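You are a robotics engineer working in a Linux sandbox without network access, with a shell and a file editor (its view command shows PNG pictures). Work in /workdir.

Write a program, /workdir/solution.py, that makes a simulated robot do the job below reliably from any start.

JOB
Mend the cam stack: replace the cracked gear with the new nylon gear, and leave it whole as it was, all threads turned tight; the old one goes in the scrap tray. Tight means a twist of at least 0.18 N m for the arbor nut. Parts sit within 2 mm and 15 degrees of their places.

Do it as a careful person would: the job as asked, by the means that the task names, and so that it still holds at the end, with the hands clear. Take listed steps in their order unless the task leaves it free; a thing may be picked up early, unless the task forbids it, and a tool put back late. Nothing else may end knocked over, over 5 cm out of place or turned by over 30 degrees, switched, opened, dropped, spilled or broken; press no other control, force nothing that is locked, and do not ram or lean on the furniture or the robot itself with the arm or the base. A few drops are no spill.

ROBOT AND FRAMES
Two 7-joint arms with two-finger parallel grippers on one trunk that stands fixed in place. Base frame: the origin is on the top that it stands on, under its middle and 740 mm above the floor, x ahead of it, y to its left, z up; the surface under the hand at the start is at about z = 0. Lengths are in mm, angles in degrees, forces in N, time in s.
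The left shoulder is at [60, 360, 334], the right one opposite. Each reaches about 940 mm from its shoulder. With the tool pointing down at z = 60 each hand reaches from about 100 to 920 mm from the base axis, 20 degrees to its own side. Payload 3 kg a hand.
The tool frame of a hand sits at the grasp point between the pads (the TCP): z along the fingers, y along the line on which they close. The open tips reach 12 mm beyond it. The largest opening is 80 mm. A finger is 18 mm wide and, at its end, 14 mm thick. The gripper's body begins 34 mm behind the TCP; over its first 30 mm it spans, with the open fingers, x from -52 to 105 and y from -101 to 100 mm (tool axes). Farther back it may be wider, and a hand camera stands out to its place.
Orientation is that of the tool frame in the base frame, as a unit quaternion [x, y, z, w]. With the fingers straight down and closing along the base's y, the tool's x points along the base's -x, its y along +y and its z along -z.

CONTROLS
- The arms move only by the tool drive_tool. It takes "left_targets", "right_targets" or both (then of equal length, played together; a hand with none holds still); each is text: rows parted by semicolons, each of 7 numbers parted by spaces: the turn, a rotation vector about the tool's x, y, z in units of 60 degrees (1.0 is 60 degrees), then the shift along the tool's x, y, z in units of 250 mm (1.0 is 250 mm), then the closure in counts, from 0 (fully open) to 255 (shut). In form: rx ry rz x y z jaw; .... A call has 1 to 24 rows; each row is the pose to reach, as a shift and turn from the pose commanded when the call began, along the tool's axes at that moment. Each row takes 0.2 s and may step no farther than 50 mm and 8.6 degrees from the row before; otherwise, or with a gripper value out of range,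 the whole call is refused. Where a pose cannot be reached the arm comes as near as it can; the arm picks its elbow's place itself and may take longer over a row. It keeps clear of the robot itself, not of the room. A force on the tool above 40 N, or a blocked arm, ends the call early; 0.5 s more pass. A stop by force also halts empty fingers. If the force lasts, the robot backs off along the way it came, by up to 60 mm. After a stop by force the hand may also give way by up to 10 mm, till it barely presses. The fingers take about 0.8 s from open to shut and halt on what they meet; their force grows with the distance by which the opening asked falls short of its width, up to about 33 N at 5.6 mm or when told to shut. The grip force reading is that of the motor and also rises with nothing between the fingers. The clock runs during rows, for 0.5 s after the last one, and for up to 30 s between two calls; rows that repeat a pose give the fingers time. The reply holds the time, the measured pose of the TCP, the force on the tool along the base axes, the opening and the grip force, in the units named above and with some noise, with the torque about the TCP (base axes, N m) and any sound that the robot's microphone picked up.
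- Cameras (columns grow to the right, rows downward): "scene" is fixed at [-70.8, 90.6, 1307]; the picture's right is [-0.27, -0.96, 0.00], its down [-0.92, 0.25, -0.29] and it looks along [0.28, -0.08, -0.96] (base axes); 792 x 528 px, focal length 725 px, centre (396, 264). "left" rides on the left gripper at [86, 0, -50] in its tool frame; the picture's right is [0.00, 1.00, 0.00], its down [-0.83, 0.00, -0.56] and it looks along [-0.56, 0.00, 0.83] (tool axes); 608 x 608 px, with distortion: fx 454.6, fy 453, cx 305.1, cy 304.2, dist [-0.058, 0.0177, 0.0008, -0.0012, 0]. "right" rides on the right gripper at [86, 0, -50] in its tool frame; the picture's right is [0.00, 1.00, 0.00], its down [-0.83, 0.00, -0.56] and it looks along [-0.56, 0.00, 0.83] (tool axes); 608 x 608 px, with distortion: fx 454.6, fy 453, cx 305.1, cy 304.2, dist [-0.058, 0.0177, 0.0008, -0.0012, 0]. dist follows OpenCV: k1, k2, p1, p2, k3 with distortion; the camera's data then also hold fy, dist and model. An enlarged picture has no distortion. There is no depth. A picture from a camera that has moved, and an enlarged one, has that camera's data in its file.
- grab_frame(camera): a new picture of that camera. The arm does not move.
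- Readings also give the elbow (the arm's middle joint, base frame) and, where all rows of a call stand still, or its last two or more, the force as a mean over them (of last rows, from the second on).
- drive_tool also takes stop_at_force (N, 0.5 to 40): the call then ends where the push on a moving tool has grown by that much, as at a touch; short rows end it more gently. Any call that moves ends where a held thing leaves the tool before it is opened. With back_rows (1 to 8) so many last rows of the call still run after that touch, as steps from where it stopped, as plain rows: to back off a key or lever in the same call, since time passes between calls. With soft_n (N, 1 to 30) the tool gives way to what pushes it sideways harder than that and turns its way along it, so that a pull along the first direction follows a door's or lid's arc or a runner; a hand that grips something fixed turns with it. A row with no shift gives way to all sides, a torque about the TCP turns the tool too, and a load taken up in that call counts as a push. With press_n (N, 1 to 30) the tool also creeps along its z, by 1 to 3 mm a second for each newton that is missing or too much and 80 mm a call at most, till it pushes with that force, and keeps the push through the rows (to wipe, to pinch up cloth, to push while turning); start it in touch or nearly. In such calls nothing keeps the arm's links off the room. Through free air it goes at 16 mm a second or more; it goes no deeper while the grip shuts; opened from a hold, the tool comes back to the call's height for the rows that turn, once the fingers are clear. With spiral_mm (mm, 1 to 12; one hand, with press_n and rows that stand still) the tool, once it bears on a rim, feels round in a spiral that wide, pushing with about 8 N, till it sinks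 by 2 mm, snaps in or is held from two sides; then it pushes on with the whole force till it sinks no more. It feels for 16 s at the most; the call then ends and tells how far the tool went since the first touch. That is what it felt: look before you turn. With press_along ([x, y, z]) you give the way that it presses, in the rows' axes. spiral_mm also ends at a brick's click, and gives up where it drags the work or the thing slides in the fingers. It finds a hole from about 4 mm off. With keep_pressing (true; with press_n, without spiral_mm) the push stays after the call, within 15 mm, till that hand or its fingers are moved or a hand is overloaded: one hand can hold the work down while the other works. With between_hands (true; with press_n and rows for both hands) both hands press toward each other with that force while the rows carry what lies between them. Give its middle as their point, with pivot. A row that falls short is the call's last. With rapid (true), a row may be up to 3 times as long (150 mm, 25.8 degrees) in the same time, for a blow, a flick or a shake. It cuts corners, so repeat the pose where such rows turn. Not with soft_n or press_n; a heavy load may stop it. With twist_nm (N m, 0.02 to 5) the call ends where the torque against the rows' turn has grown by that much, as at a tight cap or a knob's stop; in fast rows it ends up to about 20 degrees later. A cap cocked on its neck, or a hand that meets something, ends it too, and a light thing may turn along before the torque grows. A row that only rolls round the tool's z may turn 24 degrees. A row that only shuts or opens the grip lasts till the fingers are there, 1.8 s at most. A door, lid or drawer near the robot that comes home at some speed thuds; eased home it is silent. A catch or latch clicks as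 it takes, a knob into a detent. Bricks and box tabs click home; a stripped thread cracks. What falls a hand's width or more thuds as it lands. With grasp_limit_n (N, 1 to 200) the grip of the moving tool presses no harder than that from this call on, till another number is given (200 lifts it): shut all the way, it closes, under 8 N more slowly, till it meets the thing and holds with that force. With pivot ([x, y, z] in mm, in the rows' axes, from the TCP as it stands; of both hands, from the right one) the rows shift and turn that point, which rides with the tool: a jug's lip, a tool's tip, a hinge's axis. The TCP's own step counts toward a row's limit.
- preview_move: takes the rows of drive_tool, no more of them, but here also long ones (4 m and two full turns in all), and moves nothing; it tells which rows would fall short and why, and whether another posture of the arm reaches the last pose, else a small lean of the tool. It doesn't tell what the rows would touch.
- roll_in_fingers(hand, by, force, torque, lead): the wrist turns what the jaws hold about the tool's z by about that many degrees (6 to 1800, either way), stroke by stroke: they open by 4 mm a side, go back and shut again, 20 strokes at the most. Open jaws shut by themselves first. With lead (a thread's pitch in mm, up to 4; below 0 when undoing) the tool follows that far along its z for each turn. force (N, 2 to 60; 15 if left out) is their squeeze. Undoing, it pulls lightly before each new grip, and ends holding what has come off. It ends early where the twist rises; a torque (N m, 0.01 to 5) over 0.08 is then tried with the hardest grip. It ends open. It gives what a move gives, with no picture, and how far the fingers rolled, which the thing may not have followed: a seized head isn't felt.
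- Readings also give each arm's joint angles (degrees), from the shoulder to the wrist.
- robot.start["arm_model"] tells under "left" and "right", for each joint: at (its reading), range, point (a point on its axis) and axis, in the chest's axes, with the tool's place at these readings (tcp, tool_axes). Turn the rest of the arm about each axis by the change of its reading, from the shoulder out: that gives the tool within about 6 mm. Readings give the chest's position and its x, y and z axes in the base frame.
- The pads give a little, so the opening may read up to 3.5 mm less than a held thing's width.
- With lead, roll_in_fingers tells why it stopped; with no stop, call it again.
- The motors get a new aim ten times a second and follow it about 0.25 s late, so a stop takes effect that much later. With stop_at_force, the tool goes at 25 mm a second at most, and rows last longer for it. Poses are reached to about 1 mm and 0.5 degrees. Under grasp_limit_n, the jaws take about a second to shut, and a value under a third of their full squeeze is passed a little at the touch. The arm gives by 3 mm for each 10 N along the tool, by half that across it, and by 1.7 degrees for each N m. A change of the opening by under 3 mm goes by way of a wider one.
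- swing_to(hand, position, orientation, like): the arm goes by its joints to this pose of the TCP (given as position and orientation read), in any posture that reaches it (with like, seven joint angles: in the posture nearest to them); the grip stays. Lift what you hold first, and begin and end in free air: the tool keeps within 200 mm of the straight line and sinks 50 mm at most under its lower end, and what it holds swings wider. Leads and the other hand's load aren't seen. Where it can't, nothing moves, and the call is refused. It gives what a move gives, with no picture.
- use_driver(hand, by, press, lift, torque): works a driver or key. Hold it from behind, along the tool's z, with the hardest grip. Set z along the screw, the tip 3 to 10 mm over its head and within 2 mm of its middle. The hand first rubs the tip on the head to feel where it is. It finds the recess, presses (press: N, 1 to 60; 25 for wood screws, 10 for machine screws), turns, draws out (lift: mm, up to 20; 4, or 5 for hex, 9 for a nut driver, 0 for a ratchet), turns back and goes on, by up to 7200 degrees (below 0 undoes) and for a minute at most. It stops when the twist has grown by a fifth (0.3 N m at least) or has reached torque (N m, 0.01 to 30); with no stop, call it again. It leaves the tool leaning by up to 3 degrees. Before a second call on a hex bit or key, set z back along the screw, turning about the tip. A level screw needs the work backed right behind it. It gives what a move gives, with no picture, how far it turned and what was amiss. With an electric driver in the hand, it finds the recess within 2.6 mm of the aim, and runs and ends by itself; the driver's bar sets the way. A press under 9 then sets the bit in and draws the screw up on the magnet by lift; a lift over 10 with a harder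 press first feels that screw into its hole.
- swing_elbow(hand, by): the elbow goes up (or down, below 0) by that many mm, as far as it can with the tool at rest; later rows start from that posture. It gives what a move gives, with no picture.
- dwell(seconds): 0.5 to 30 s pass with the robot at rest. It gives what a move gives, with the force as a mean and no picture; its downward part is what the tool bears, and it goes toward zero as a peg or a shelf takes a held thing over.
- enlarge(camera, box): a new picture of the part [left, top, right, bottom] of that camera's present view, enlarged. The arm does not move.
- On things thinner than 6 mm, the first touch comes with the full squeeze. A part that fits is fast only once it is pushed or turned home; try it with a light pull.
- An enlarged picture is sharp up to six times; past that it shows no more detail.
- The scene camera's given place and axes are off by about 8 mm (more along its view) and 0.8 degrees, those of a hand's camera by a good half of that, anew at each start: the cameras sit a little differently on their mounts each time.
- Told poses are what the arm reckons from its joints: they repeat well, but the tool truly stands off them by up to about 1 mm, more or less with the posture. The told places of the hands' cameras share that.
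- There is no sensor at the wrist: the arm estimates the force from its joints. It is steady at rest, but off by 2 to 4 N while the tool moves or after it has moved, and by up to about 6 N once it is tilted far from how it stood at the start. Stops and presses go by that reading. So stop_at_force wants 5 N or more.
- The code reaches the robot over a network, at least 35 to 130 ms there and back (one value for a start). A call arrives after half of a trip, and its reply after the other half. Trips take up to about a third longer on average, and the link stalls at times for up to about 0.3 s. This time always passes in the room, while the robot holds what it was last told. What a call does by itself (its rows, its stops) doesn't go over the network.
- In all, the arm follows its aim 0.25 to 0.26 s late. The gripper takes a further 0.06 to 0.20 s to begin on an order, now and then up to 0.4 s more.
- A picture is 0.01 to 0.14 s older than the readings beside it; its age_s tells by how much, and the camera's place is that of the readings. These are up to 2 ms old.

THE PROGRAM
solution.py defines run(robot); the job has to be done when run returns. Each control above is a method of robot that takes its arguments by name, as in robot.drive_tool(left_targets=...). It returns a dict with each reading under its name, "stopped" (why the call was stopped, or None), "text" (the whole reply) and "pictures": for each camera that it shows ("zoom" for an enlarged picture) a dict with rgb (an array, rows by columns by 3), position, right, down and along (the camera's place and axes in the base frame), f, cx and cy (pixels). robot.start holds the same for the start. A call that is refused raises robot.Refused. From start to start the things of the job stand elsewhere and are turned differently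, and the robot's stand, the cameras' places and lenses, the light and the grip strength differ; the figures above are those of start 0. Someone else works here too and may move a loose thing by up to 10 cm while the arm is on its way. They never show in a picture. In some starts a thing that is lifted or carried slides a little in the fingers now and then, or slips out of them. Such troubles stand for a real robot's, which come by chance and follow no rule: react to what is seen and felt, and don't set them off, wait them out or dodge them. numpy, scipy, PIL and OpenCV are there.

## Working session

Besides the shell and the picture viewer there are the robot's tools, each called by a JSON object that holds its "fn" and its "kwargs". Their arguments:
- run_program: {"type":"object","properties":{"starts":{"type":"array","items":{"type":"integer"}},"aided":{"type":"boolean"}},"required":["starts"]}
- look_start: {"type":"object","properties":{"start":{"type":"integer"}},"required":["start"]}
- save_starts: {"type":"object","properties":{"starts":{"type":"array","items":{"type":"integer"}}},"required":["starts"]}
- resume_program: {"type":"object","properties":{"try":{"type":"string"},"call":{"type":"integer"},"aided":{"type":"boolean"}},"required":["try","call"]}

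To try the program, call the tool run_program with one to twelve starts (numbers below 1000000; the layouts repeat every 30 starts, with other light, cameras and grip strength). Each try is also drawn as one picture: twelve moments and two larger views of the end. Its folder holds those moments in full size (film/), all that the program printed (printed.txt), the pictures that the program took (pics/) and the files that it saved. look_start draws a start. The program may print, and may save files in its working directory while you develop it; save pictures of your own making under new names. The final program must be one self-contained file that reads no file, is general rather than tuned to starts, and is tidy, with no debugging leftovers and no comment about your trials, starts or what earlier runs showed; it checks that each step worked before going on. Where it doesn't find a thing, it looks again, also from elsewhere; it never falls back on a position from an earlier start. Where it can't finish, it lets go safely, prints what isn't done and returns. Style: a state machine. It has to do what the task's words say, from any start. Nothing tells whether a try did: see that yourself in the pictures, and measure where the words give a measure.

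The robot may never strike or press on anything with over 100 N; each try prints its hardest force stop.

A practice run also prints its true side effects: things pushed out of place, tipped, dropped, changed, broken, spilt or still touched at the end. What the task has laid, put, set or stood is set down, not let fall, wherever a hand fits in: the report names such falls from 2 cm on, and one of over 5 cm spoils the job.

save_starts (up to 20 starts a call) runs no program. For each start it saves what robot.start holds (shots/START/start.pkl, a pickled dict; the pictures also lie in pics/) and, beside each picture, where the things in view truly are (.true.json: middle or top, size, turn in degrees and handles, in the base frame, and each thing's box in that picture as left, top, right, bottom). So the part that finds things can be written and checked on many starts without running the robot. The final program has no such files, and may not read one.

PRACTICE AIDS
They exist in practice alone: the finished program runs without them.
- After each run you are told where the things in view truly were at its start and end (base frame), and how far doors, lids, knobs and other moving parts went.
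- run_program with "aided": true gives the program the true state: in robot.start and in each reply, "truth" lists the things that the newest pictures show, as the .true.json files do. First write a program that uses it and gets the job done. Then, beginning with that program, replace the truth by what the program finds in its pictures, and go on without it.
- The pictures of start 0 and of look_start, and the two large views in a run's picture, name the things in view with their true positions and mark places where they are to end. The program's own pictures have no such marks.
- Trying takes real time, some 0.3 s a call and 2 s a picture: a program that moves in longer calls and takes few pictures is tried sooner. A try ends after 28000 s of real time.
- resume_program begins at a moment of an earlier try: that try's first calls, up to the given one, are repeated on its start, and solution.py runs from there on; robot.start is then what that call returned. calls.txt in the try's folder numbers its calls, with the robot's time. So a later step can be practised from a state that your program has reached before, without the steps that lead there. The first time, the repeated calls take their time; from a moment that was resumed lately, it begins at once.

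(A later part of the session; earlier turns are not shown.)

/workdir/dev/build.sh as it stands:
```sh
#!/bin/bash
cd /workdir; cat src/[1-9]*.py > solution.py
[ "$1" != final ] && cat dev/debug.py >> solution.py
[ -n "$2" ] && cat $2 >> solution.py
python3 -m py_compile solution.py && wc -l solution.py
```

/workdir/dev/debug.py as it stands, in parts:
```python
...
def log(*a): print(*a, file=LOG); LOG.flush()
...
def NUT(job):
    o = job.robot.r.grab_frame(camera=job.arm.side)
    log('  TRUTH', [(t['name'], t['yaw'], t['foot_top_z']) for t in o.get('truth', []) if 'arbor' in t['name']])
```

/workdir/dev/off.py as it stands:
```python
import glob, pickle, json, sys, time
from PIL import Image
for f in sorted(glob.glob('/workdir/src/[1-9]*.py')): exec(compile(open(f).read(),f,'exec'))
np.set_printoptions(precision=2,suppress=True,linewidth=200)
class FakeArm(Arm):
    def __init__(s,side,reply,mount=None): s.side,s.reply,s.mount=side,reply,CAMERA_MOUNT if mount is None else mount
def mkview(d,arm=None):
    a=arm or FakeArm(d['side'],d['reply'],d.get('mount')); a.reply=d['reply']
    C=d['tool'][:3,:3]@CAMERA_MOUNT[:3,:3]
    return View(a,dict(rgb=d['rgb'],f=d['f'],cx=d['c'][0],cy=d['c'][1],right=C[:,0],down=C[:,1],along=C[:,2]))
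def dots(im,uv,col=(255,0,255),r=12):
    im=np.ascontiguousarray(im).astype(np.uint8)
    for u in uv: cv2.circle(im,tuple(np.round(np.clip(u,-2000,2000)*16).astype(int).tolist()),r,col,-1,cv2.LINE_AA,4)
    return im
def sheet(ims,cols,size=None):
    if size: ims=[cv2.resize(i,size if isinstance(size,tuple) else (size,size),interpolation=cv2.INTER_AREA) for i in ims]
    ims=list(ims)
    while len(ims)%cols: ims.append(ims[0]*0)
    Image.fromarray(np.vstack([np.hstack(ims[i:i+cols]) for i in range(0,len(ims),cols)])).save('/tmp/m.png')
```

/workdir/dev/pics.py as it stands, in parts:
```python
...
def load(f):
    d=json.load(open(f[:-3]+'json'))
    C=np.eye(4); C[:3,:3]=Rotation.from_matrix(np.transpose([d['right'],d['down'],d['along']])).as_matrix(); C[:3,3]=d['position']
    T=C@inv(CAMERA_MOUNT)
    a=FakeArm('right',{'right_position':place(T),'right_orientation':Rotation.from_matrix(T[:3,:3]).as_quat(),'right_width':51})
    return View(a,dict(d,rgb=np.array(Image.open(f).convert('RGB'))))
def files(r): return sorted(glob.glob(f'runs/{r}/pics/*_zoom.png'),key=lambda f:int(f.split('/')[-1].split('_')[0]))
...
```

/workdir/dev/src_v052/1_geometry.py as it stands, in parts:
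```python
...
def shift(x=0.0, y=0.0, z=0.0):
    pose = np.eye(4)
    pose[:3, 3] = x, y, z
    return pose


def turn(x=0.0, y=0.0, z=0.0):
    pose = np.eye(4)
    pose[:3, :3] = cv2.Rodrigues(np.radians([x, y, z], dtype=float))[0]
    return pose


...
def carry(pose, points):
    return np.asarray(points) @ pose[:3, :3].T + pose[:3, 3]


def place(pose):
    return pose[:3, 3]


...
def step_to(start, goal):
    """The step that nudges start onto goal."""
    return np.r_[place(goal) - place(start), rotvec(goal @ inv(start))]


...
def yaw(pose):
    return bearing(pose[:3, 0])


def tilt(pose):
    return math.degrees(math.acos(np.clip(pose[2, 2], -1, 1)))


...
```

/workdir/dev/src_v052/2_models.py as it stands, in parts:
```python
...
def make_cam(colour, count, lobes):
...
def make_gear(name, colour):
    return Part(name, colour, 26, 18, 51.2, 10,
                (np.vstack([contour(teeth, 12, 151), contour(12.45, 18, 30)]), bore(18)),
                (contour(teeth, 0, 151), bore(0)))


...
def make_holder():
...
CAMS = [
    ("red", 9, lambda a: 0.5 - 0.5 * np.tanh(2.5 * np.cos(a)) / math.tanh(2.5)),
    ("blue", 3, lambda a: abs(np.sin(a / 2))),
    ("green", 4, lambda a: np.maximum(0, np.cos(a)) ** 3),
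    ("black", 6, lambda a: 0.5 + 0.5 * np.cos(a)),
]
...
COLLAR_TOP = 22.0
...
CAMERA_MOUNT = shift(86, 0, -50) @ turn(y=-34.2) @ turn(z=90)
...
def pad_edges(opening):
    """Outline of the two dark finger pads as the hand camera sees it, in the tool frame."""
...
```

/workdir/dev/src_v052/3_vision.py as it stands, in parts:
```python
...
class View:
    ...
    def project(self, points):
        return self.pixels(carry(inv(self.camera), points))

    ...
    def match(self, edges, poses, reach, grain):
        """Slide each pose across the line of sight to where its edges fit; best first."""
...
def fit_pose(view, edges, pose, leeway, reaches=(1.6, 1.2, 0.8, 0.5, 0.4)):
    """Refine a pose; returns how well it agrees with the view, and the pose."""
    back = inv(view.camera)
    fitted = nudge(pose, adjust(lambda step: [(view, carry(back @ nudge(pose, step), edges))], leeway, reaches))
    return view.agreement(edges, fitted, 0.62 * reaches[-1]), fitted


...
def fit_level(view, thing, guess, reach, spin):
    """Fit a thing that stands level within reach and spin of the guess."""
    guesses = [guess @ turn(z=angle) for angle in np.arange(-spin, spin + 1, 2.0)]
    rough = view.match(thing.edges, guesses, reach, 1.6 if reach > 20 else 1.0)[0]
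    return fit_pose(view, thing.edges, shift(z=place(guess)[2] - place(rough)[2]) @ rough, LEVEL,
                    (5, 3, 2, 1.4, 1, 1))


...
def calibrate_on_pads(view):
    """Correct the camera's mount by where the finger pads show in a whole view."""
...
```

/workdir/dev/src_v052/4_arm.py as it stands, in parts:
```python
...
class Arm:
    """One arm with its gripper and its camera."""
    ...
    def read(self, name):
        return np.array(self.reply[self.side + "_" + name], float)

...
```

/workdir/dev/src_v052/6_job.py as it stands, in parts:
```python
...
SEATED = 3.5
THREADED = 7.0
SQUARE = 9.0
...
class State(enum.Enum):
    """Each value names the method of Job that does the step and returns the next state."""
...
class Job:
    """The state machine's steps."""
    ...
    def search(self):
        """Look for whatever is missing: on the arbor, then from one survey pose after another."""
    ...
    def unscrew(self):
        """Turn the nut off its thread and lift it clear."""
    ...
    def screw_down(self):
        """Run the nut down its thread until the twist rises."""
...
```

```bash
cd /workdir && cat > /tmp/t2.py <<'E'
__name__='x'
exec(open('/workdir/dev/pics.py').read())
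g=make_gear('n','white'); H=make_holder(); cams=[make_cam(*c) for c in CAMS]
def scan(r,hx,hy,lo):
    print(r)
    for f in files(r):
        n=int(f.split('/')[-1].split('_')[0])
        v=load(f)
        if n<lo or norm(place(v.tool)-[hx-1,hy,157])>8 or abs(180-tilt(v.tool)-40)>3: continue
        s,p=fit_level(v,H,shift(hx,hy,11),10,4); row=[]
        z=COLLAR_TOP
        for part in [g]+cams:
            seat=p@shift(z=z); z+=part.height
            e=part.top[0][:151]
            spins=[a for a in np.arange(-20,20.1,1) if 2*abs(a)<=part.period]
            sc,q=fit_pose(v,e,v.match(e,[seat@turn(z=a) for a in spins],1.5,0.4)[0],(2,2,1,.2,.2,9),(0.8,0.5,0.4))
            row.append('%.2f/%5.1f'%(sc,yaw(inv(p)@q)))
        print(n,'%.2f %.1f'%(s,yaw(p)),row)
scan('053_start216',320,20,225); scan('054_start226',320,120,230); scan('054_start225',270,170,280)
E
python3 /tmp/t2.py; sed -n '93,120p' runs/053_start219/calls.txt | awk '{printf "%s:%s:%s ", $1,$2, substr($4,1,4)}'; for s in 200 203 209 212 220 227; do grep -c roll runs/05[234]_start$s/calls.txt; done | tr '\n' ' '
```

```text
053_start216
232 0.73 -0.2 ['0.84/  0.4', '-0.00/  8.7', '-0.00/  0.3', '0.03/  9.6', '0.05/ 16.7']
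259 0.77 -0.2 ['0.46/  0.4', '0.74/ -0.1', '0.17/ 23.4', '0.15/ 18.8', '0.14/-11.5']
278 0.71 -0.1 ['0.45/  0.3', '0.64/ -0.0', '0.14/ 20.1', '0.15/ 18.6', '0.11/  6.7']
324 0.74 0.0 ['0.27/  0.5', '0.29/ -0.8', '0.92/ -0.4', '0.25/ -2.3', '0.19/-19.0']
350 0.75 -0.2 ['0.23/  0.9', '0.23/ 19.0', '0.42/ -9.6', '0.93/ -0.1', '0.25/  6.0']
376 0.73 -0.1 ['0.22/  0.1', '0.11/ -1.2', '0.30/ 19.0', '0.23/-20.2', '0.89/ -0.2']
398 0.75 -0.2 ['0.23/  0.0', '0.29/  0.1', '0.38/  4.8', '0.32/ -0.2', '0.90/ -0.4']
468 0.74 -0.4 ['0.25/ -0.2', '0.31/  3.0', '0.37/  7.1', '0.30/ -2.1', '0.61/ -1.3']
054_start226
233 0.46 0.0 ['0.05/  5.9', '0.04/ -4.7', '0.05/ 16.1', '-0.01/ 10.7', '0.03/-18.0']
260 0.46 -0.2 ['0.14/ -1.3', '0.27/  0.2', '0.19/  2.4', '0.25/ 20.9', '0.10/ -1.7']
288 0.46 -0.3 ['0.10/  2.0', '0.20/ -7.0', '0.38/ 16.3', '0.31/-11.1', '0.27/  6.8']
313 0.49 -0.3 ['0.09/  2.2', '0.13/-19.0', '0.28/ 17.3', '0.38/  0.1', '0.28/ -7.3']
341 0.48 -0.3 ['0.10/  1.0', '0.10/ 12.1', '0.21/ 19.9', '0.17/-21.4', '0.23/ -1.8']
357 0.49 -0.3 ['0.12/  2.1', '0.12/ 15.2', '0.22/ 20.3', '0.17/-15.3', '0.25/ -2.1']
399 0.49 -0.3 ['0.08/  2.5', '0.19/ -6.0', '0.39/ 20.8', '0.29/ 20.4', '0.31/ -1.9']
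467 0.46 -0.5 ['0.12/ -1.8', '0.20/-10.2', '0.28/-17.9', '0.31/-21.9', '0.25/ 19.3']
054_start225
283 0.73 -0.3 ['0.86/  0.1', '0.01/  3.8', '0.06/-17.4', '0.01/-15.9', '0.03/ 15.5']
310 0.76 -0.4 ['0.46/  0.1', '0.77/  0.2', '0.22/ -0.1', '0.11/ 17.9', '0.17/ -6.3']
357 0.76 -0.3 ['0.28/  0.1', '0.21/ -1.7', '0.90/  0.0', '0.28/-20.5', '0.17/ 13.2']
384 0.72 -0.3 ['0.25/ -0.4', '0.19/-15.8', '0.34/-10.0', '0.89/  4.5', '0.28/-16.5']
441 0.75 -0.3 ['0.21/ -0.0', '0.09/  0.6', '0.22/ 21.4', '0.24/-20.7', '0.87/  0.2']
463 0.73 -0.3 ['0.27/  0.0', '0.24/  0.2', '0.39/  7.0', '0.31/  2.2', '0.87/  0.1']
532 0.76 -0.7 ['0.24/  0.0', '0.27/ -0.2', '0.33/ 21.6', '0.24/ 11.7', '0.86/ -0.1']
93:474.8:driv 94:483.2:roll 95:484.3:driv 96:485.1:driv 97:486.1:driv 98:486.4:enla 99:503.9:prev 100:508.7:driv 101:512.5:driv 102:514.2:driv 103:516.0:driv 104:517.6:driv 105:518.8:driv 106:520.4:driv 107:520.6:enla 108:521.6:prev 109:526.4:driv 110:528.2:driv 111:528.4:enla 112:529.0:prev 113:531.8:driv 114:532.8:driv 115:534.2:driv 116:535.3:driv 117:536.7:driv 118:538.5:driv 119:539.5:driv 120:539.6:enla 9 7 7 7 7 7 
```

```bash
cd /workdir && python3 - <<'E'
import glob,re
out=[]
for f in sorted(glob.glob('/workdir/runs/0[2345]*/log.txt')):
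    last=None; name=''
    for l in open(f):
        if l.startswith('== '):
            if 'None' in l: last=None
            name=l[3:22]
        m=re.match(r'  grip True \[(.*?)\] h(\S+) s(\S+)',l)
        if m:
            cur=[*map(float,m[1].split()),float(m[2]),float(m[3])]
            if last and 'nut' not in name and max(abs(a-b) for a,b in zip(cur,last))>1.5: out.append((f[14:25],name.strip(),[round(a-b,1) for a,b in zip(cur,last)]))
            last=cur
for o in out[:25]: print(o)
E
cat > dev/x_undo.py <<'E'

_roll = Arm.roll
def roll(s, **k):
    NUT(CUR['job']); r = _roll(s, **k); log('   grip force', s.read('gripper_force')); NUT(CUR['job']); return r
Arm.roll = roll
Job.park = lambda s: State.END
E
dev/build.sh debug dev/x_undo.py
```

```text
('022_start0/', 'turn_over nylon gea', [-0.3, -1.9, -7.4, 270.8, 179.6])
('022_start0/', 'turn_over nylon gea', [0.6, -0.1, 8.9, 89.5, -179.2])
('024_start42', 'turn_over green cam', [-0.1, -0.6, 17.5, -277.5, -159.2])
('029_start31', 'mount green cam t 7', [-0.3, 0.2, 0.4, -7.3, -0.2])
('029_start60', 'mount green cam t 7', [-0.7, 0.2, 0.6, -9.6, -0.1])
('029_start73', 'mount nylon gear t', [0.0, 0.1, 0.6, -5.1, -0.1])
('029_start73', 'mount blue cam t 76', [0.1, 0.1, 0.9, -6.1, -0.3])
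('029_start73', 'mount black cam t 8', [-0.7, 0.2, 0.9, -4.2, 0.0])
('030_start67', 'mount blue cam t 61', [-0.6, 0.0, 2.2, 6.5, -0.1])
('030_start67', 'mount black cam t 6', [-0.2, 0.1, 0.9, 5.1, -0.2])
('030_start73', 'mount blue cam t 69', [-0.7, 0.2, 0.4, -4.8, -0.1])
('030_start73', 'mount green cam t 7', [-0.2, 0.2, 0.7, -7.8, 0.3])
('032_start71', 'mount blue cam t 66', [-0.7, 0.4, 0.6, -6.8, 0.2])
('032_start71', 'mount green cam t 7', [-0.6, 0.1, 0.9, -10.0, 0.4])
('032_start71', 'mount black cam t 7', [-0.6, 0.2, 0.2, -5.6, -0.3])
('034_start60', 'mount red cam t 636', [-0.3, 0.2, 0.6, -7.5, -0.1])
('034_start73', 'mount green cam t 7', [-0.1, 0.1, 1.0, -7.1, 0.0])
('034_start73', 'mount black cam t 7', [-0.7, 0.3, 0.4, -6.3, 0.1])
('037_start73', 'mount red cam t 623', [-1.4, 0.4, 1.6, -3.8, -1.6])
('037_start73', 'mount green cam t 7', [0.0, 0.1, 0.6, -5.4, 0.1])
('037_start73', 'mount black cam t 7', [-0.7, -0.5, 0.9, 7.5, 0.1])
('040_start60', 'mount nylon gear t', [-0.0, 0.1, 0.5, -6.4, 0.0])
('040_start72', 'mount green cam t 9', [-0.4, 0.1, 1.0, 7.9, -0.4])
('040_start73', 'mount black cam t 9', [-0.7, 0.2, 0.3, -4.4, -0.1])
('046_start63', 'fetch', [-1.4, 0.0, -0.1, 0.0, 39.8])
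1941 solution.py
```

{"fn": "run_program", "kwargs": {"starts": [219], "aided": true}}

```text
start 219: the program ran to its end; ended at 263 s after 68 calls; force stops 0; side effects: cams nut is still touched; picture: runs/055_start219/film.png
truly, at the start (base frame, mm): nylon gear middle [146.0, -244.0, 20.0], turned 84.0 degrees; pattern cam middle [270.0, -30.0, 56.0], turned -90.0 degrees; pattern cam middle [270.0, -30.0, 67.0], turned -90.0 degrees; pattern cam middle [270.0, -30.0, 78.0], turned -90.0 degrees; pattern cam middle [270.0, -30.0, 89.0], turned -90.0 degrees; arbor nut middle [270.0, -30.0, 102.0], turned -90.0 degrees; cracked gear middle [270.0, -30.0, 42.0], turned -90.0 degrees; cams scrap top [299.0, -208.0, 15.0], turned -125.0 degrees; cam stack leaflet middle [565.0, -30.0, 133.0], turned -90.0 degrees; scrap tray middle [299.0, -208.0, 20.0], turned -125.0 degrees; cam stack job board middle [295.0, -30.0, 6.0], turned -90.0 degrees; cam arbor holder middle [270.0, -30.0, 59.0], turned -90.0 degrees
truly, at the end (base frame, mm): nylon gear middle [146.0, -244.0, 20.0], turned 84.0 degrees; pattern cam middle [270.0, -30.0, 57.0], turned -90.0 degrees; pattern cam middle [270.0, -30.0, 68.0], turned -90.0 degrees; pattern cam middle [270.0, -30.0, 79.0], turned -90.0 degrees; pattern cam middle [270.0, -30.0, 90.0], turned -90.0 degrees; arbor nut middle [270.0, -30.0, 134.0], turned 33.0 degrees; cracked gear middle [270.0, -30.0, 42.0], turned -90.0 degrees; cams scrap top [299.0, -208.0, 15.0], turned -125.0 degrees; cam arbor holder middle [270.0, -30.0, 59.0], turned -90.0 degrees; cam stack job board middle [295.0, -30.0, 6.0], turned -90.0 degrees; scrap tray middle [299.0, -208.0, 20.0], turned -125.0 degrees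; cam stack leaflet middle [565.0, -30.0, 133.0], turned -90.0 degrees
cpu 5
```

```bash
cd /workdir && cp dev/solution_v052.py solution.py; sed -n '/== unscrew/,$p' runs/055_start219/log.txt | grep -E "roll_|TRUTH|rise|grip" | cut -c1-230
```

```text
  nut rise -0.6
  TRUTH [('arbor nut', -90.0, [95.0, 110.0]), ('cam arbor holder', -90.0, [11.0, 107.0])]
    roll_ r t109.4 {'by': -810, 'forc': 30, 'lead': -1.25} [268.7, -30.0, 115.2] h25.1 s0.8 F [-0.1, 0.1, -0.1] Tz 0.03 w 41.9 q [33, 0, 24, 158, 1, 20, -148]  ['fingers rolled: -810.0', 'strokes: 6']
   grip force 0.1
  TRUTH [('arbor nut', -2.0, [98.0, 113.0]), ('cam arbor holder', -90.0, [11.0, 107.0])]
  nut rise 2.1
  TRUTH [('arbor nut', -2.0, [98.0, 113.0]), ('cam arbor holder', -90.0, [11.0, 107.0])]
    roll_ r t192.4 {'by': -810, 'forc': 30, 'lead': -1.25} [269.6, -29.7, 117.1] h25.2 s0.5 F [0.5, -0.1, 0.4] Tz 0.05 w 41.9 q [28, 0, 30, 158, 1, 22, -149]  ['fingers rolled: -810.0', 'strokes: 6']
   grip force 0.1
  TRUTH [('arbor nut', 84.0, [100.0, 115.0]), ('cam arbor holder', -90.0, [11.0, 107.0])]
  nut rise 5.2
  TRUTH [('arbor nut', 84.0, [100.0, 115.0]), ('cam arbor holder', -90.0, [11.0, 107.0])]
    roll_ r t260.0 {'by': -810, 'forc': 30, 'lead': -1.25} [269.7, -29.7, 124.9] h65.1 s0.4 F [0.5, 0.4, -0.9] Tz 0.07 w 26.9 q [27, -2, 31, 158, 3, 23, -190] it has come off its thread and is still held ['fingers rolled: -670.0',
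   grip force 27.5
  TRUTH [('arbor nut', 33.0, [108.0, 123.0]), ('cam arbor holder', -90.0, [11.0, 107.0])]
  grip True [ 0.58 -0.   17.96] h-0.0 s0.1 roll -0.1
```

```bash
cd /workdir && python3 - <<'E'
import glob,re,numpy as np
U=[];S=[]
for f in sorted(glob.glob('/workdir/runs/0[345]*/log.txt')):
    t=open(f).read()
    m=re.search(r'== unscrew(.*?)\n== ',t,re.S)
    if not m: continue
    u=[float(x) for x in re.findall(r'nut rise (\S+)',m[1])]; r=re.findall(r'rolled: (\S+?)\.0',m[1])
    m=re.search(r'== screw_down(.*?)\n== ',t,re.S)
    s=[float(x) for x in re.findall(r'nut rise (\S+)',m[1])] if m else []
    if len(u)==3 and r[:2]==['-810','-810']: U.append(u+[float(r[-1])])
    elif int(f[14:17])>=37: print(f[14:25],u,r)
    if s and u: S.append([s[0],s[0]-u[0]])
U=np.array(U);S=np.array(S); np.set_printoptions(precision=1,suppress=True)
print(len(U),np.percentile(U,[0,10,50,90,100],axis=0).T,'\nrel',np.percentile(U[:,2]-U[:,0],[0,10,50,90,100]))
print(len(S),np.percentile(S,[0,10,50,90,100],axis=0).T)
E
for d in runs/05[234]_start*; do echo -n "${d#*start}:$(awk '/roll/{printf "%.0f,", $2-p} {p=$2}' $d/calls.txt) "; done; echo; cat dev/x_edge.py; sed -n '/== unscrew/,/== park/p' runs/040_start73/log.txt | grep -E "roll_|rise" | cut -c1-250 | tail -7
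```

```text
49 [[  -0.2   -0.     0.4    0.6    0.7]
 [   2.6    2.9    3.1    3.3    3.5]
 [   5.3    5.6    5.9    6.1    6.3]
 [-810.  -720.  -720.  -710.  -670. ]] 
rel [5.3 5.4 5.5 5.7 5.8]
30 [[7.7 8.  8.1 8.4 8.5]
 [7.4 7.6 7.8 8.1 8.3]]
200:65,65,66,19,24,52,52,50,12, 201:65,65,50,52,52,49,13, 202:66,65,50,55,54,49,13, 203:64,64,49,52,51,47,12, 204:73,66,50,53,53,50,12, 205:65,65,50,53,53,50,12, 206:65,65,64,53,53,49,12, 207:63,64,49,53,52,47,11, 208:65,66,50,53,53,49,12, 209:64,65,50,53,53,50,12, 210:65,65,50,52,53,50,12, 211:66,65,50,53,53,49,12, 212:64,65,51,53,54,50,12, 213:65,65,50,53,53,50,13, 214:65,65,50,53,53,50,13, 215:65,65,50,54,54,49,12, 216:65,65,50,56,55,42,12, 217:65,65,50,53,53,50,13, 218:65,65,50,54,54,48,12, 219:65,65,67,73,73,8,54,53,50,13, 220:65,65,50,55,54,49,13, 221:65,65,50,52,53,50,12, 222:64,63,49,51,51,47,12, 223:65,65,50,53,54,50,12, 224:63,64,49,53,53,48,12, 225:66,65,50,54,54,49,12, 226:66,66,50,54,55,48,12, 227:66,65,50,53,53,48,12, 228:74,65,66,19,24,54,54,50,12, 229:72,65,50,54,53,49,12, 

def _run(robot):
    job = Job(robot); b = job.bench; g = b.new_gear
    job.start()
    if b.missing(): job.search()
    while not job.arm.load:
        try:
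            job.over(g); job.sight_part(g)
            grips = [g.pose @ grip_pose(h, 45) for h in range(0, 360, 15)]
            poses = job.go([[shift(z=HOVER) @ t, t] for t in grips], g.width + GAPE, [g])
            job.close_on(g, g.pose, poses[1])
        except Setback: job.recover(); b.new_gear.pose = None; job.search()
    arm = job.arm; arm.rise(60)
    spots = sorted(b.free_spots(g), key=lambda s: norm(s - place(b.holder.pose) - [0, 170, 0]))[:30]
    tools = [shift(*s) @ shift(z=27) @ attitude(h, -45) for s in spots for h in range(-180, 180, 30)]
    poses = job.go([[shift(z=HOVER) @ t, t] for t in tools], g.width + 8)
    arm.move(shift(z=8) @ poses[1]); arm.feel(shift(z=-3) @ poses[1], 1, 6); job.let_go(); arm.move(arm.aim.pose @ shift(z=-70))
    print('stood at', place(poses[1]))
    for k in range(6):
        try:
            if b.missing(): job.search(); print('found', ps(g.pose))
            if not job.pick_up(g): print('no grip'); break
            if job.arm.load: break
        except Setback as e: print(e); job.recover()
    if job.arm.load:
        print('held, tilt of hold', round(tilt(job.arm.hold)), job.arm.side)
        if tilt(job.arm.hold) < 90: job.turn_over()
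        job.park(); print('parked', ps(g.pose))
    job.retire()
    roll_ r t255.5 {'by': -810, 'forc': 30, 'lead': -1.25} [319.5, 69.9, 125.1] h105.2 s0.5 F [-1.7, 1.1, 0.9] Tz 0.0 w 27.0 q [-2, 26, 58, 135, -38, 36, -200] it has come off its thread and is still held ['fingers rolled: -710.0', 'strokes: 5']
  v11 on_arbor arbor nut 0.86 rise 7.48 (0.1 0.4 91.5 y-0.0 t0.0)
  v12 on_arbor arbor nut 0.86 rise 7.81 (0.1 0.4 91.8 y-0.0 t0.0)
  nut rise 7.8
    roll_ r t360.2 {'by': -810, 'forc': 30, 'lead': -1.25} [320.1, 68.7, 126.8] h22.4 s0.3 F [-0.2, 0.8, 1.5] Tz -0.08 w 42.5 q [1, 23, 55, 135, -33, 36, -120]  ['fingers rolled: -810.0', 'strokes: 7']
  nut rise 8.0
    roll_ r t420.7 {'by': -810, 'forc': 30, 'lead': -1.25} [318.8, 66.7, 127.4] h104.7 s0.5 F [0.3, -1.2, 0.6] Tz -0.05 w 27.0 q [-11, 33, 67, 135, -48, 42, -193] it has come off its thread and is still held ['fingers rolled: -531.0', 'strokes: 5']
```

```bash
cd /workdir && sed -i 's/^THREADED = 7.0/THREADED = 6.4/' src/6_job.py && dev/build.sh final && diff solution.py dev/solution_v052.py; cp solution.py dev/solution_v056.py; awk 'length>120' solution.py; grep -n "TEST\|DEBUG\|pickle\|open(\|truth" solution.py; python3 - <<'E'
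import ast,re
s=open('/workdir/solution.py').read(); t=ast.parse(s)
names=[n.name for n in ast.walk(t) if isinstance(n,(ast.FunctionDef,ast.ClassDef))]+[x.id for n in t.body if isinstance(n,ast.Assign) for x in n.targets if isinstance(x,ast.Name)]
print('unused:',[n for n in names if len(re.findall(r'\b'+n+r'\b',s))<2])
E
```

```text
1867 solution.py
1131c1131
< THREADED = 6.4
---
> THREADED = 7.0
unused: []
```

{"fn": "run_program", "kwargs": {"starts": [309,339,318,320,300,304,305,306,315,321,325,327]}}

```text
start 309: the program ran to its end; ended at 1039 s after 438 calls; force stops 0; side effects: none; picture: runs/056_start309/film.png
truly, at the start (base frame, mm): nylon gear middle [146.0, -244.0, 20.0], turned 84.0 degrees; pattern cam middle [270.0, -30.0, 56.0], turned -90.0 degrees; pattern cam middle [270.0, -30.0, 67.0], turned -90.0 degrees; pattern cam middle [270.0, -30.0, 78.0], turned -90.0 degrees; pattern cam middle [270.0, -30.0, 89.0], turned -90.0 degrees; arbor nut middle [270.0, -30.0, 102.0], turned -90.0 degrees; cracked gear middle [270.0, -30.0, 42.0], turned -90.0 degrees; cams scrap top [299.0, -208.0, 15.0], turned -125.0 degrees; cam stack leaflet middle [565.0, -30.0, 133.0], turned -90.0 degrees; cam stack job board middle [295.0, -30.0, 6.0], turned -90.0 degrees; cam arbor holder middle [270.0, -30.0, 59.0], turned -90.0 degrees; scrap tray middle [299.0, -208.0, 20.0], turned -125.0 degrees
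truly, at the end (base frame, mm): nylon gear middle [270.0, -30.0, 42.0], turned -91.0 degrees; pattern cam middle [269.0, -30.0, 56.0], turned -90.0 degrees; pattern cam middle [269.0, -30.0, 67.0], turned -90.0 degrees; pattern cam middle [269.0, -30.0, 78.0], turned -91.0 degrees; pattern cam middle [269.0, -30.0, 89.0], turned -91.0 degrees; arbor nut middle [269.0, -30.0, 102.0], turned 21.0 degrees; cracked gear middle [299.0, -208.0, 24.0], turned -150.0 degrees; cams scrap top [299.0, -208.0, 15.0], turned -125.0 degrees
Done: the stack stands on the nylon gear, its nut is tight, and the cracked gear is in the tray.

start 339: the program ran to its end; ended at 1188 s after 495 calls; force stops 0; side effects: none; picture: runs/056_start339/film.png
truly, at the start (base frame, mm): nylon gear middle [146.0, -244.0, 20.0], turned 84.0 degrees; pattern cam middle [270.0, -30.0, 56.0], turned -90.0 degrees; pattern cam middle [270.0, -30.0, 67.0], turned -90.0 degrees; pattern cam middle [270.0, -30.0, 78.0], turned -90.0 degrees; pattern cam middle [270.0, -30.0, 89.0], turned -90.0 degrees; arbor nut middle [270.0, -30.0, 102.0], turned -90.0 degrees; cracked gear middle [270.0, -30.0, 42.0], turned -90.0 degrees; cams scrap top [299.0, -208.0, 15.0], turned -125.0 degrees; cam stack leaflet middle [565.0, -30.0, 133.0], turned -90.0 degrees; cam arbor holder middle [270.0, -30.0, 59.0], turned -90.0 degrees; cam stack job board middle [295.0, -30.0, 6.0], turned -90.0 degrees
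truly, at the end (base frame, mm): nylon gear middle [269.0, -29.0, 42.0], turned -90.0 degrees; pattern cam middle [270.0, -29.0, 56.0], turned -90.0 degrees; pattern cam middle [270.0, -29.0, 67.0], turned -90.0 degrees; pattern cam middle [270.0, -29.0, 78.0], turned -91.0 degrees; pattern cam middle [270.0, -29.0, 89.0], turned -91.0 degrees; arbor nut middle [270.0, -30.0, 102.0], turned 114.0 degrees; cracked gear middle [299.0, -207.0, 24.0], turned -135.0 degrees; cams scrap top [299.0, -208.0, 15.0], turned -125.0 degrees
Setback: the arbor nut slipped out of the fingers
Setback: the nylon gear is not where it was
Done: the stack stands on the nylon gear, its nut is tight, and the cracked gear is in the tray.

start 318: the program ran to its end; ended at 1099 s after 453 calls; force stops 0; side effects: none; picture: runs/056_start318/film.png
truly, at the start (base frame, mm): nylon gear middle [226.0, -88.0, 20.0], turned 60.0 degrees; pattern cam middle [270.0, 120.0, 56.0], turned -90.0 degrees; pattern cam middle [270.0, 120.0, 67.0], turned -90.0 degrees; pattern cam middle [270.0, 120.0, 78.0], turned -90.0 degrees; pattern cam middle [270.0, 120.0, 89.0], turned -90.0 degrees; arbor nut middle [270.0, 120.0, 102.0], turned -90.0 degrees; cracked gear middle [270.0, 120.0, 42.0], turned -90.0 degrees; cams scrap top [345.0, -55.0, 15.0], turned -90.0 degrees; cam stack leaflet middle [567.0, 132.0, 133.0], turned -91.0 degrees; scrap tray middle [345.0, -55.0, 20.0], turned -90.0 degrees
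truly, at the end (base frame, mm): nylon gear middle [270.0, 119.0, 42.0], turned -91.0 degrees; pattern cam middle [270.0, 120.0, 56.0], turned -91.0 degrees; pattern cam middle [270.0, 119.0, 67.0], turned -91.0 degrees; pattern cam middle [270.0, 120.0, 78.0], turned -91.0 degrees; pattern cam middle [270.0, 119.0, 89.0], turned -91.0 degrees; arbor nut middle [270.0, 120.0, 102.0], turned 114.0 degrees; cracked gear middle [345.0, -55.0, 24.0], turned -90.0 degrees; cams scrap top [345.0, -55.0, 15.0], turned -90.0 degrees
Done: the stack stands on the nylon gear, its nut is tight, and the cracked gear is in the tray.

start 320: the program ran to its end; ended at 1117 s after 454 calls; force stops 0; side effects: none; picture: runs/056_start320/film.png
truly, at the start (base frame, mm): nylon gear middle [200.0, 36.0, 20.0], turned 29.0 degrees; pattern cam middle [320.0, 70.0, 56.0], turned -90.0 degrees; pattern cam middle [320.0, 70.0, 67.0], turned -90.0 degrees; pattern cam middle [320.0, 70.0, 78.0], turned -90.0 degrees; pattern cam middle [320.0, 70.0, 89.0], turned -90.0 degrees; arbor nut middle [320.0, 70.0, 102.0], turned -90.0 degrees; cracked gear middle [320.0, 70.0, 42.0], turned -90.0 degrees; cams scrap top [395.0, -105.0, 15.0], turned -90.0 degrees; cam stack leaflet middle [618.0, 101.0, 133.0], turned -91.0 degrees; scrap tray middle [395.0, -105.0, 20.0], turned -90.0 degrees; cam stack job board middle [345.0, 70.0, 6.0], turned -90.0 degrees; cam arbor holder middle [320.0, 70.0, 59.0], turned -90.0 degrees
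truly, at the end (base frame, mm): nylon gear middle [320.0, 70.0, 42.0], turned -90.0 degrees; pattern cam middle [320.0, 70.0, 56.0], turned -90.0 degrees; pattern cam middle [320.0, 70.0, 67.0], turned -91.0 degrees; pattern cam middle [320.0, 70.0, 78.0], turned -91.0 degrees; pattern cam middle [320.0, 70.0, 89.0], turned -91.0 degrees; arbor nut middle [320.0, 70.0, 102.0], turned -154.0 degrees; cracked gear middle [395.0, -105.0, 24.0], turned -90.0 degrees; cams scrap top [395.0, -105.0, 15.0], turned -90.0 degrees
Setback: the fingers met something beside the red cam
Setback: the red cam is not where it was
Done: the stack stands on the nylon gear, its nut is tight, and the cracked gear is in the tray.

start 300: the program ran to its end; ended at 1065 s after 428 calls; force stops 0; side effects: none; picture: runs/056_start300/film.png
truly, at the start (base frame, mm): nylon gear middle [370.0, 26.0, 20.0], turned 106.0 degrees; pattern cam middle [270.0, 20.0, 56.0], turned -90.0 degrees; pattern cam middle [270.0, 20.0, 67.0], turned -90.0 degrees; pattern cam middle [270.0, 20.0, 78.0], turned -90.0 degrees; pattern cam middle [270.0, 20.0, 89.0], turned -90.0 degrees; arbor nut middle [270.0, 20.0, 102.0], turned -90.0 degrees; cracked gear middle [270.0, 20.0, 42.0], turned -90.0 degrees; cams scrap top [345.0, -155.0, 15.0], turned -90.0 degrees; cam stack leaflet middle [565.0, 20.0, 133.0], turned -90.0 degrees; scrap tray middle [345.0, -155.0, 20.0], turned -90.0 degrees
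truly, at the end (base frame, mm): nylon gear middle [269.0, 20.0, 42.0], turned -90.0 degrees; pattern cam middle [270.0, 20.0, 56.0], turned -91.0 degrees; pattern cam middle [269.0, 20.0, 67.0], turned -91.0 degrees; pattern cam middle [269.0, 20.0, 78.0], turned -91.0 degrees; pattern cam middle [269.0, 20.0, 89.0], turned -91.0 degrees; arbor nut middle [270.0, 20.0, 102.0], turned 12.0 degrees; cracked gear middle [346.0, -155.0, 24.0], turned -90.0 degrees; cams scrap top [345.0, -155.0, 15.0], turned -90.0 degrees
Done: the stack stands on the nylon gear, its nut is tight, and the cracked gear is in the tray.

start 304: the program ran to its end; ended at 1101 s after 454 calls; force stops 0; side effects: none; picture: runs/056_start304/film.png
truly, at the start (base frame, mm): nylon gear middle [170.0, -106.0, 20.0], turned -145.0 degrees; pattern cam middle [270.0, 120.0, 56.0], turned -90.0 degrees; pattern cam middle [270.0, 120.0, 67.0], turned -90.0 degrees; pattern cam middle [270.0, 120.0, 78.0], turned -90.0 degrees; pattern cam middle [270.0, 120.0, 89.0], turned -90.0 degrees; arbor nut middle [270.0, 120.0, 102.0], turned -90.0 degrees; cracked gear middle [270.0, 120.0, 42.0], turned -90.0 degrees; cams scrap top [345.0, -55.0, 15.0], turned -90.0 degrees; cam stack leaflet middle [565.0, 120.0, 133.0], turned -90.0 degrees; scrap tray middle [345.0, -55.0, 20.0], turned -90.0 degrees; cam arbor holder middle [270.0, 120.0, 59.0], turned -90.0 degrees
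truly, at the end (base frame, mm): nylon gear middle [269.0, 120.0, 42.0], turned -96.0 degrees; pattern cam middle [269.0, 119.0, 56.0], turned -90.0 degrees; pattern cam middle [270.0, 119.0, 67.0], turned -91.0 degrees; pattern cam middle [269.0, 120.0, 78.0], turned -91.0 degrees; pattern cam middle [269.0, 120.0, 89.0], turned -91.0 degrees; arbor nut middle [270.0, 119.0, 102.0], turned 88.0 degrees; cracked gear middle [345.0, -55.0, 24.0], turned -90.0 degrees; cams scrap top [345.0, -55.0, 15.0], turned -90.0 degrees
Done: the stack stands on the nylon gear, its nut is tight, and the cracked gear is in the tray.

start 305: the program ran to its end; ended at 1070 s after 459 calls; force stops 0; side effects: none; picture: runs/056_start305/film.png
truly, at the start (base frame, mm): nylon gear middle [129.0, -76.0, 16.0], turned -124.0 degrees; pattern cam middle [270.0, 120.0, 56.0], turned -90.0 degrees; pattern cam middle [270.0, 120.0, 67.0], turned -90.0 degrees; pattern cam middle [270.0, 120.0, 78.0], turned -90.0 degrees; pattern cam middle [270.0, 120.0, 89.0], turned -90.0 degrees; arbor nut middle [270.0, 120.0, 102.0], turned -90.0 degrees; cracked gear middle [270.0, 120.0, 42.0], turned -90.0 degrees; cams scrap top [267.0, -70.0, 15.0], turned 136.0 degrees; cam stack leaflet middle [564.0, 199.0, 133.0], turned -89.0 degrees; cam arbor holder middle [270.0, 120.0, 59.0], turned -90.0 degrees; cam stack job board middle [295.0, 120.0, 6.0], turned -90.0 degrees
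truly, at the end (base frame, mm): nylon gear middle [270.0, 119.0, 42.0], turned -90.0 degrees; pattern cam middle [270.0, 120.0, 56.0], turned -91.0 degrees; pattern cam middle [270.0, 120.0, 67.0], turned -86.0 degrees; pattern cam middle [270.0, 120.0, 78.0], turned -91.0 degrees; pattern cam middle [270.0, 120.0, 89.0], turned -91.0 degrees; arbor nut middle [270.0, 120.0, 102.0], turned 87.0 degrees; cracked gear middle [266.0, -70.0, 24.0], turned -90.0 degrees; cams scrap top [267.0, -70.0, 15.0], turned 136.0 degrees
Done: the stack stands on the nylon gear, its nut is tight, and the cracked gear is in the tray.

start 306: the program ran to its end; ended at 1078 s after 432 calls; force stops 0; side effects: none; picture: runs/056_start306/film.png
truly, at the start (base frame, mm): nylon gear middle [274.0, -202.0, 20.0], turned -139.0 degrees; pattern cam middle [320.0, 20.0, 56.0], turned -90.0 degrees; pattern cam middle [320.0, 20.0, 67.0], turned -90.0 degrees; pattern cam middle [320.0, 20.0, 78.0], turned -90.0 degrees; pattern cam middle [320.0, 20.0, 89.0], turned -90.0 degrees; arbor nut middle [320.0, 20.0, 102.0], turned -90.0 degrees; cracked gear middle [320.0, 20.0, 42.0], turned -90.0 degrees; cams scrap top [395.0, -155.0, 15.0], turned -90.0 degrees; cam stack leaflet middle [614.0, 29.0, 133.0], turned -90.0 degrees; scrap tray middle [395.0, -155.0, 20.0], turned -90.0 degrees; cam arbor holder middle [320.0, 20.0, 59.0], turned -90.0 degrees; cam stack job board middle [345.0, 20.0, 6.0], turned -90.0 degrees
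truly, at the end (base frame, mm): nylon gear middle [320.0, 19.0, 42.0], turned -90.0 degrees; pattern cam middle [319.0, 19.0, 56.0], turned -97.0 degrees; pattern cam middle [320.0, 19.0, 67.0], turned -91.0 degrees; pattern cam middle [320.0, 19.0, 78.0], turned -91.0 degrees; pattern cam middle [320.0, 19.0, 89.0], turned -91.0 degrees; arbor nut middle [320.0, 19.0, 102.0], turned -76.0 degrees; cracked gear middle [395.0, -156.0, 24.0], turned -90.0 degrees; cams scrap top [395.0, -155.0, 15.0], turned -90.0 degrees
Setback: the nylon gear is not where it was
Done: the stack stands on the nylon gear, its nut is tight, and the cracked gear is in the tray.

start 315: the program ran to its end; ended at 1206 s after 502 calls; force stops 0; side effects: none; picture: runs/056_start315/film.png
truly, at the start (base frame, mm): nylon gear middle [164.0, 29.0, 20.0], turned 12.0 degrees; pattern cam middle [270.0, 170.0, 56.0], turned -90.0 degrees; pattern cam middle [270.0, 170.0, 67.0], turned -90.0 degrees; pattern cam middle [270.0, 170.0, 78.0], turned -90.0 degrees; pattern cam middle [270.0, 170.0, 89.0], turned -90.0 degrees; arbor nut middle [270.0, 170.0, 102.0], turned -90.0 degrees; cracked gear middle [270.0, 170.0, 42.0], turned -90.0 degrees; cams scrap top [345.0, -5.0, 15.0], turned -90.0 degrees; cam stack leaflet middle [557.0, 174.0, 133.0], turned -90.0 degrees; scrap tray middle [345.0, -5.0, 20.0], turned -90.0 degrees; cam arbor holder middle [270.0, 170.0, 59.0], turned -90.0 degrees; cam stack job board middle [295.0, 170.0, 6.0], turned -90.0 degrees
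truly, at the end (base frame, mm): nylon gear middle [270.0, 169.0, 42.0], turned -90.0 degrees; pattern cam middle [270.0, 170.0, 56.0], turned -91.0 degrees; pattern cam middle [270.0, 169.0, 67.0], turned -91.0 degrees; pattern cam middle [270.0, 170.0, 78.0], turned -90.0 degrees; pattern cam middle [270.0, 170.0, 89.0], turned -90.0 degrees; arbor nut middle [270.0, 169.0, 102.0], turned 124.0 degrees; cracked gear middle [345.0, -4.0, 24.0], turned -90.0 degrees; cams scrap top [345.0, -5.0, 15.0], turned -90.0 degrees
Setback: the blue cam slipped out of the fingers
Done: the stack stands on the nylon gear, its nut is tight, and the cracked gear is in the tray.

start 321: the program ran to its end; ended at 105 s after 92 calls; force stops 0; side effects: none; picture: runs/056_start321/film.png
truly, at the start (base frame, mm): pattern cam middle [270.0, 120.0, 56.0], turned -90.0 degrees; pattern cam middle [270.0, 120.0, 67.0], turned -90.0 degrees; pattern cam middle [270.0, 120.0, 78.0], turned -90.0 degrees; pattern cam middle [270.0, 120.0, 89.0], turned -90.0 degrees; arbor nut middle [270.0, 120.0, 102.0], turned -90.0 degrees; cracked gear middle [270.0, 120.0, 42.0], turned -90.0 degrees; cams scrap top [345.0, -55.0, 15.0], turned -90.0 degrees; cam stack leaflet middle [565.0, 120.0, 133.0], turned -90.0 degrees; scrap tray middle [345.0, -55.0, 20.0], turned -90.0 degrees
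truly, at the end (base frame, mm): nylon gear middle [211.0, -128.0, 20.0], turned -38.0 degrees; pattern cam middle [270.0, 120.0, 56.0], turned -90.0 degrees; pattern cam middle [270.0, 120.0, 67.0], turned -90.0 degrees; pattern cam middle [270.0, 120.0, 78.0], turned -90.0 degrees; pattern cam middle [270.0, 120.0, 89.0], turned -90.0 degrees; arbor nut middle [270.0, 120.0, 102.0], turned -90.0 degrees; cracked gear middle [270.0, 120.0, 42.0], turned -90.0 degrees; cams scrap top [345.0, -55.0, 15.0], turned -90.0 degrees
Setback: the right camera does not show the finger pads
Setback: the right camera does not show the finger pads
Setback: the right camera does not show the finger pads
Setback: the right camera does not show the finger pads
Setback: the right camera does not show the finger pads
Setback: the right camera does not show the finger pads
Setback: the right camera does not show the finger pads
Setback: the right camera does not show the finger pads
Setback: the right camera does not show the finger pads
Setback: the right camera does not show the finger pads
Setback: the right camera does not show the finger pads
Setback: the right camera does not show the finger pads
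Not done: the nylon gear is not in its place on the arbor; the red cam is not in its place on the arbor; the blue cam is not in its place on the arbor; the green cam is not in its place on the arbor; the black cam is not in its place on the arbor; the arbor nut is not tight on the mended stack; the cracked gear is not in the scrap tray.

start 325: the program ran to its end; ended at 1179 s after 509 calls; force stops 0; side effects: none; picture: runs/056_start325/film.png
truly, at the start (base frame, mm): nylon gear middle [137.0, -180.0, 18.0], turned -47.0 degrees; pattern cam middle [270.0, 20.0, 56.0], turned -90.0 degrees; pattern cam middle [270.0, 20.0, 67.0], turned -90.0 degrees; pattern cam middle [270.0, 20.0, 78.0], turned -90.0 degrees; pattern cam middle [270.0, 20.0, 89.0], turned -90.0 degrees; arbor nut middle [270.0, 20.0, 102.0], turned -90.0 degrees; cracked gear middle [270.0, 20.0, 42.0], turned -90.0 degrees; cams scrap top [318.0, -127.0, 15.0], turned 88.0 degrees; cam stack leaflet middle [565.0, 20.0, 133.0], turned -90.0 degrees
truly, at the end (base frame, mm): nylon gear middle [270.0, 20.0, 42.0], turned -90.0 degrees; pattern cam middle [270.0, 20.0, 56.0], turned -91.0 degrees; pattern cam middle [270.0, 20.0, 67.0], turned -91.0 degrees; pattern cam middle [270.0, 20.0, 78.0], turned -91.0 degrees; pattern cam middle [270.0, 20.0, 89.0], turned -91.0 degrees; arbor nut middle [270.0, 20.0, 102.0], turned 53.0 degrees; cracked gear middle [318.0, -127.0, 24.0], turned -90.0 degrees; cams scrap top [318.0, -127.0, 15.0], turned 88.0 degrees
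Setback: the arbor nut slipped out of the fingers
Setback: the nylon gear is not where it was
Done: the stack stands on the nylon gear, its nut is tight, and the cracked gear is in the tray.

start 327: the program ran to its end; ended at 1084 s after 448 calls; force stops 0; side effects: none; picture: runs/056_start327/film.png
truly, at the start (base frame, mm): nylon gear middle [159.0, 50.0, 20.0], turned -82.0 degrees; pattern cam middle [270.0, 120.0, 56.0], turned -90.0 degrees; pattern cam middle [270.0, 120.0, 67.0], turned -90.0 degrees; pattern cam middle [270.0, 120.0, 78.0], turned -90.0 degrees; pattern cam middle [270.0, 120.0, 89.0], turned -90.0 degrees; arbor nut middle [270.0, 120.0, 102.0], turned -90.0 degrees; cracked gear middle [270.0, 120.0, 42.0], turned -90.0 degrees; cams scrap top [205.0, -126.0, 15.0], turned -46.0 degrees; cam stack leaflet middle [565.0, 120.0, 133.0], turned -90.0 degrees
truly, at the end (base frame, mm): nylon gear middle [270.0, 120.0, 42.0], turned -90.0 degrees; pattern cam middle [270.0, 120.0, 56.0], turned -90.0 degrees; pattern cam middle [270.0, 120.0, 67.0], turned -91.0 degrees; pattern cam middle [270.0, 120.0, 78.0], turned -91.0 degrees; pattern cam middle [270.0, 120.0, 89.0], turned -91.0 degrees; arbor nut middle [270.0, 120.0, 102.0], turned 127.0 degrees; cracked gear middle [206.0, -126.0, 24.0], turned -161.0 degrees; cams scrap top [205.0, -126.0, 15.0], turned -46.0 degrees
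Setback: the cracked gear slipped out of the fingers
Done: the stack stands on the nylon gear, its nut is tight, and the cracked gear is in the tray.
```

```bash
cd /workdir && cat dev/padtest.py; cat > /tmp/t2.py <<'E'
__name__='x'
exec(open('/workdir/dev/pics.py').read())
_f=fit_pose
def fit_pose(*a):
    global L
    L=_f(*a); return L
ims=[]
for f in files('056_start321')[:1]+files('056_start321')[5:6]+files('052_start201')[:1]:
    v=load(f); v.opening=80
    try: calibrate_on_pads(v)
    except Setback as e: print(e)
    v.arm.mount=CAMERA_MOUNT
    print(f,L[0],step_to(CAMERA_MOUNT,inv(L[1])@v.camera),v.focal,v.centre)
    ims.append(dots(v.rgb,v.project(carry(L[1],pad_edges(80)[:,0])),r=10))
sheet([ims[0],ims[2]],2,760)
E
python3 /tmp/t2.py
```

```text
exec(open('/workdir/dev/off.py').read())
import os
from multiprocessing import Pool
def startview(d,side):
    s=pickle.load(open(f'/workdir/shots/{d}/start.pkl','rb')); p=dict(s['pictures'][side])
    K=np.array([[p['f'],0,p['cx']],[0,p['fy'],p['cy']],[0,0,1]]); K2=np.array([[434.2,0,304],[0,434.2,304.9],[0,0,1]])
    m=cv2.initUndistortRectifyMap(K,np.array(p['dist']),None,K2,(608,608),cv2.CV_32FC1)
    p['rgb']=cv2.remap(np.asarray(p['rgb']),*m,cv2.INTER_LINEAR,borderMode=cv2.BORDER_REPLICATE); p.update(f=434.2,cx=304,cy=304.9)
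    return View(FakeArm(side,s),p)
def one(a):
    view=startview(*a); edges=pad_edges(view.opening); t=time.time()
    global fit_pose
    f=fit_pose; S=[]
    def g(*a,**k): r=f(*a,**k); S.append(r[0]); return r
    fit_pose=g
    try: calibrate_on_pads(view)
    except Setback: pass
    fit_pose=f; m=view.arm.mount; score=S[-1]
    return a,score,step_to(np.eye(4),inv(CAMERA_MOUNT)@m),time.time()-t
if __name__=='__main__':
    R=Pool(2).map(one,[(d,s) for d in sorted(os.listdir('/workdir/shots'),key=int) for s in ('left','right')])
    A=np.array([r[2] for r in R]); print(len(R),'std',A.std(0),'min',A.min(0),'max',A.max(0),'t',R[0][3])
    for r in sorted(R,key=lambda r:r[1])[:8]: print(r[0],round(r[1],2),r[2])
    print()
    for r in sorted(R,key=lambda r:-norm(r[2]*[2,2,1,10,10,10]))[:6]: print(r[0],round(r[1],2),r[2])
the right camera does not show the finger pads
runs/056_start321/pics/010_zoom.png 0.3318829892286614 [ 7.15  9.99  2.17 -0.92  0.    1.33] 434.2 [304.  304.9]
the right camera does not show the finger pads
runs/056_start321/pics/051_zoom.png 0.34889670984068916 [ 6.78  9.76  2.52 -0.87  0.01  1.31] 434.2 [304.  304.9]
runs/052_start201/pics/010_zoom.png 0.987461763269761 [ 4.49 -0.99 -4.07  0.07 -0.01 -0.04] 434.2 [304.  304.9]
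```

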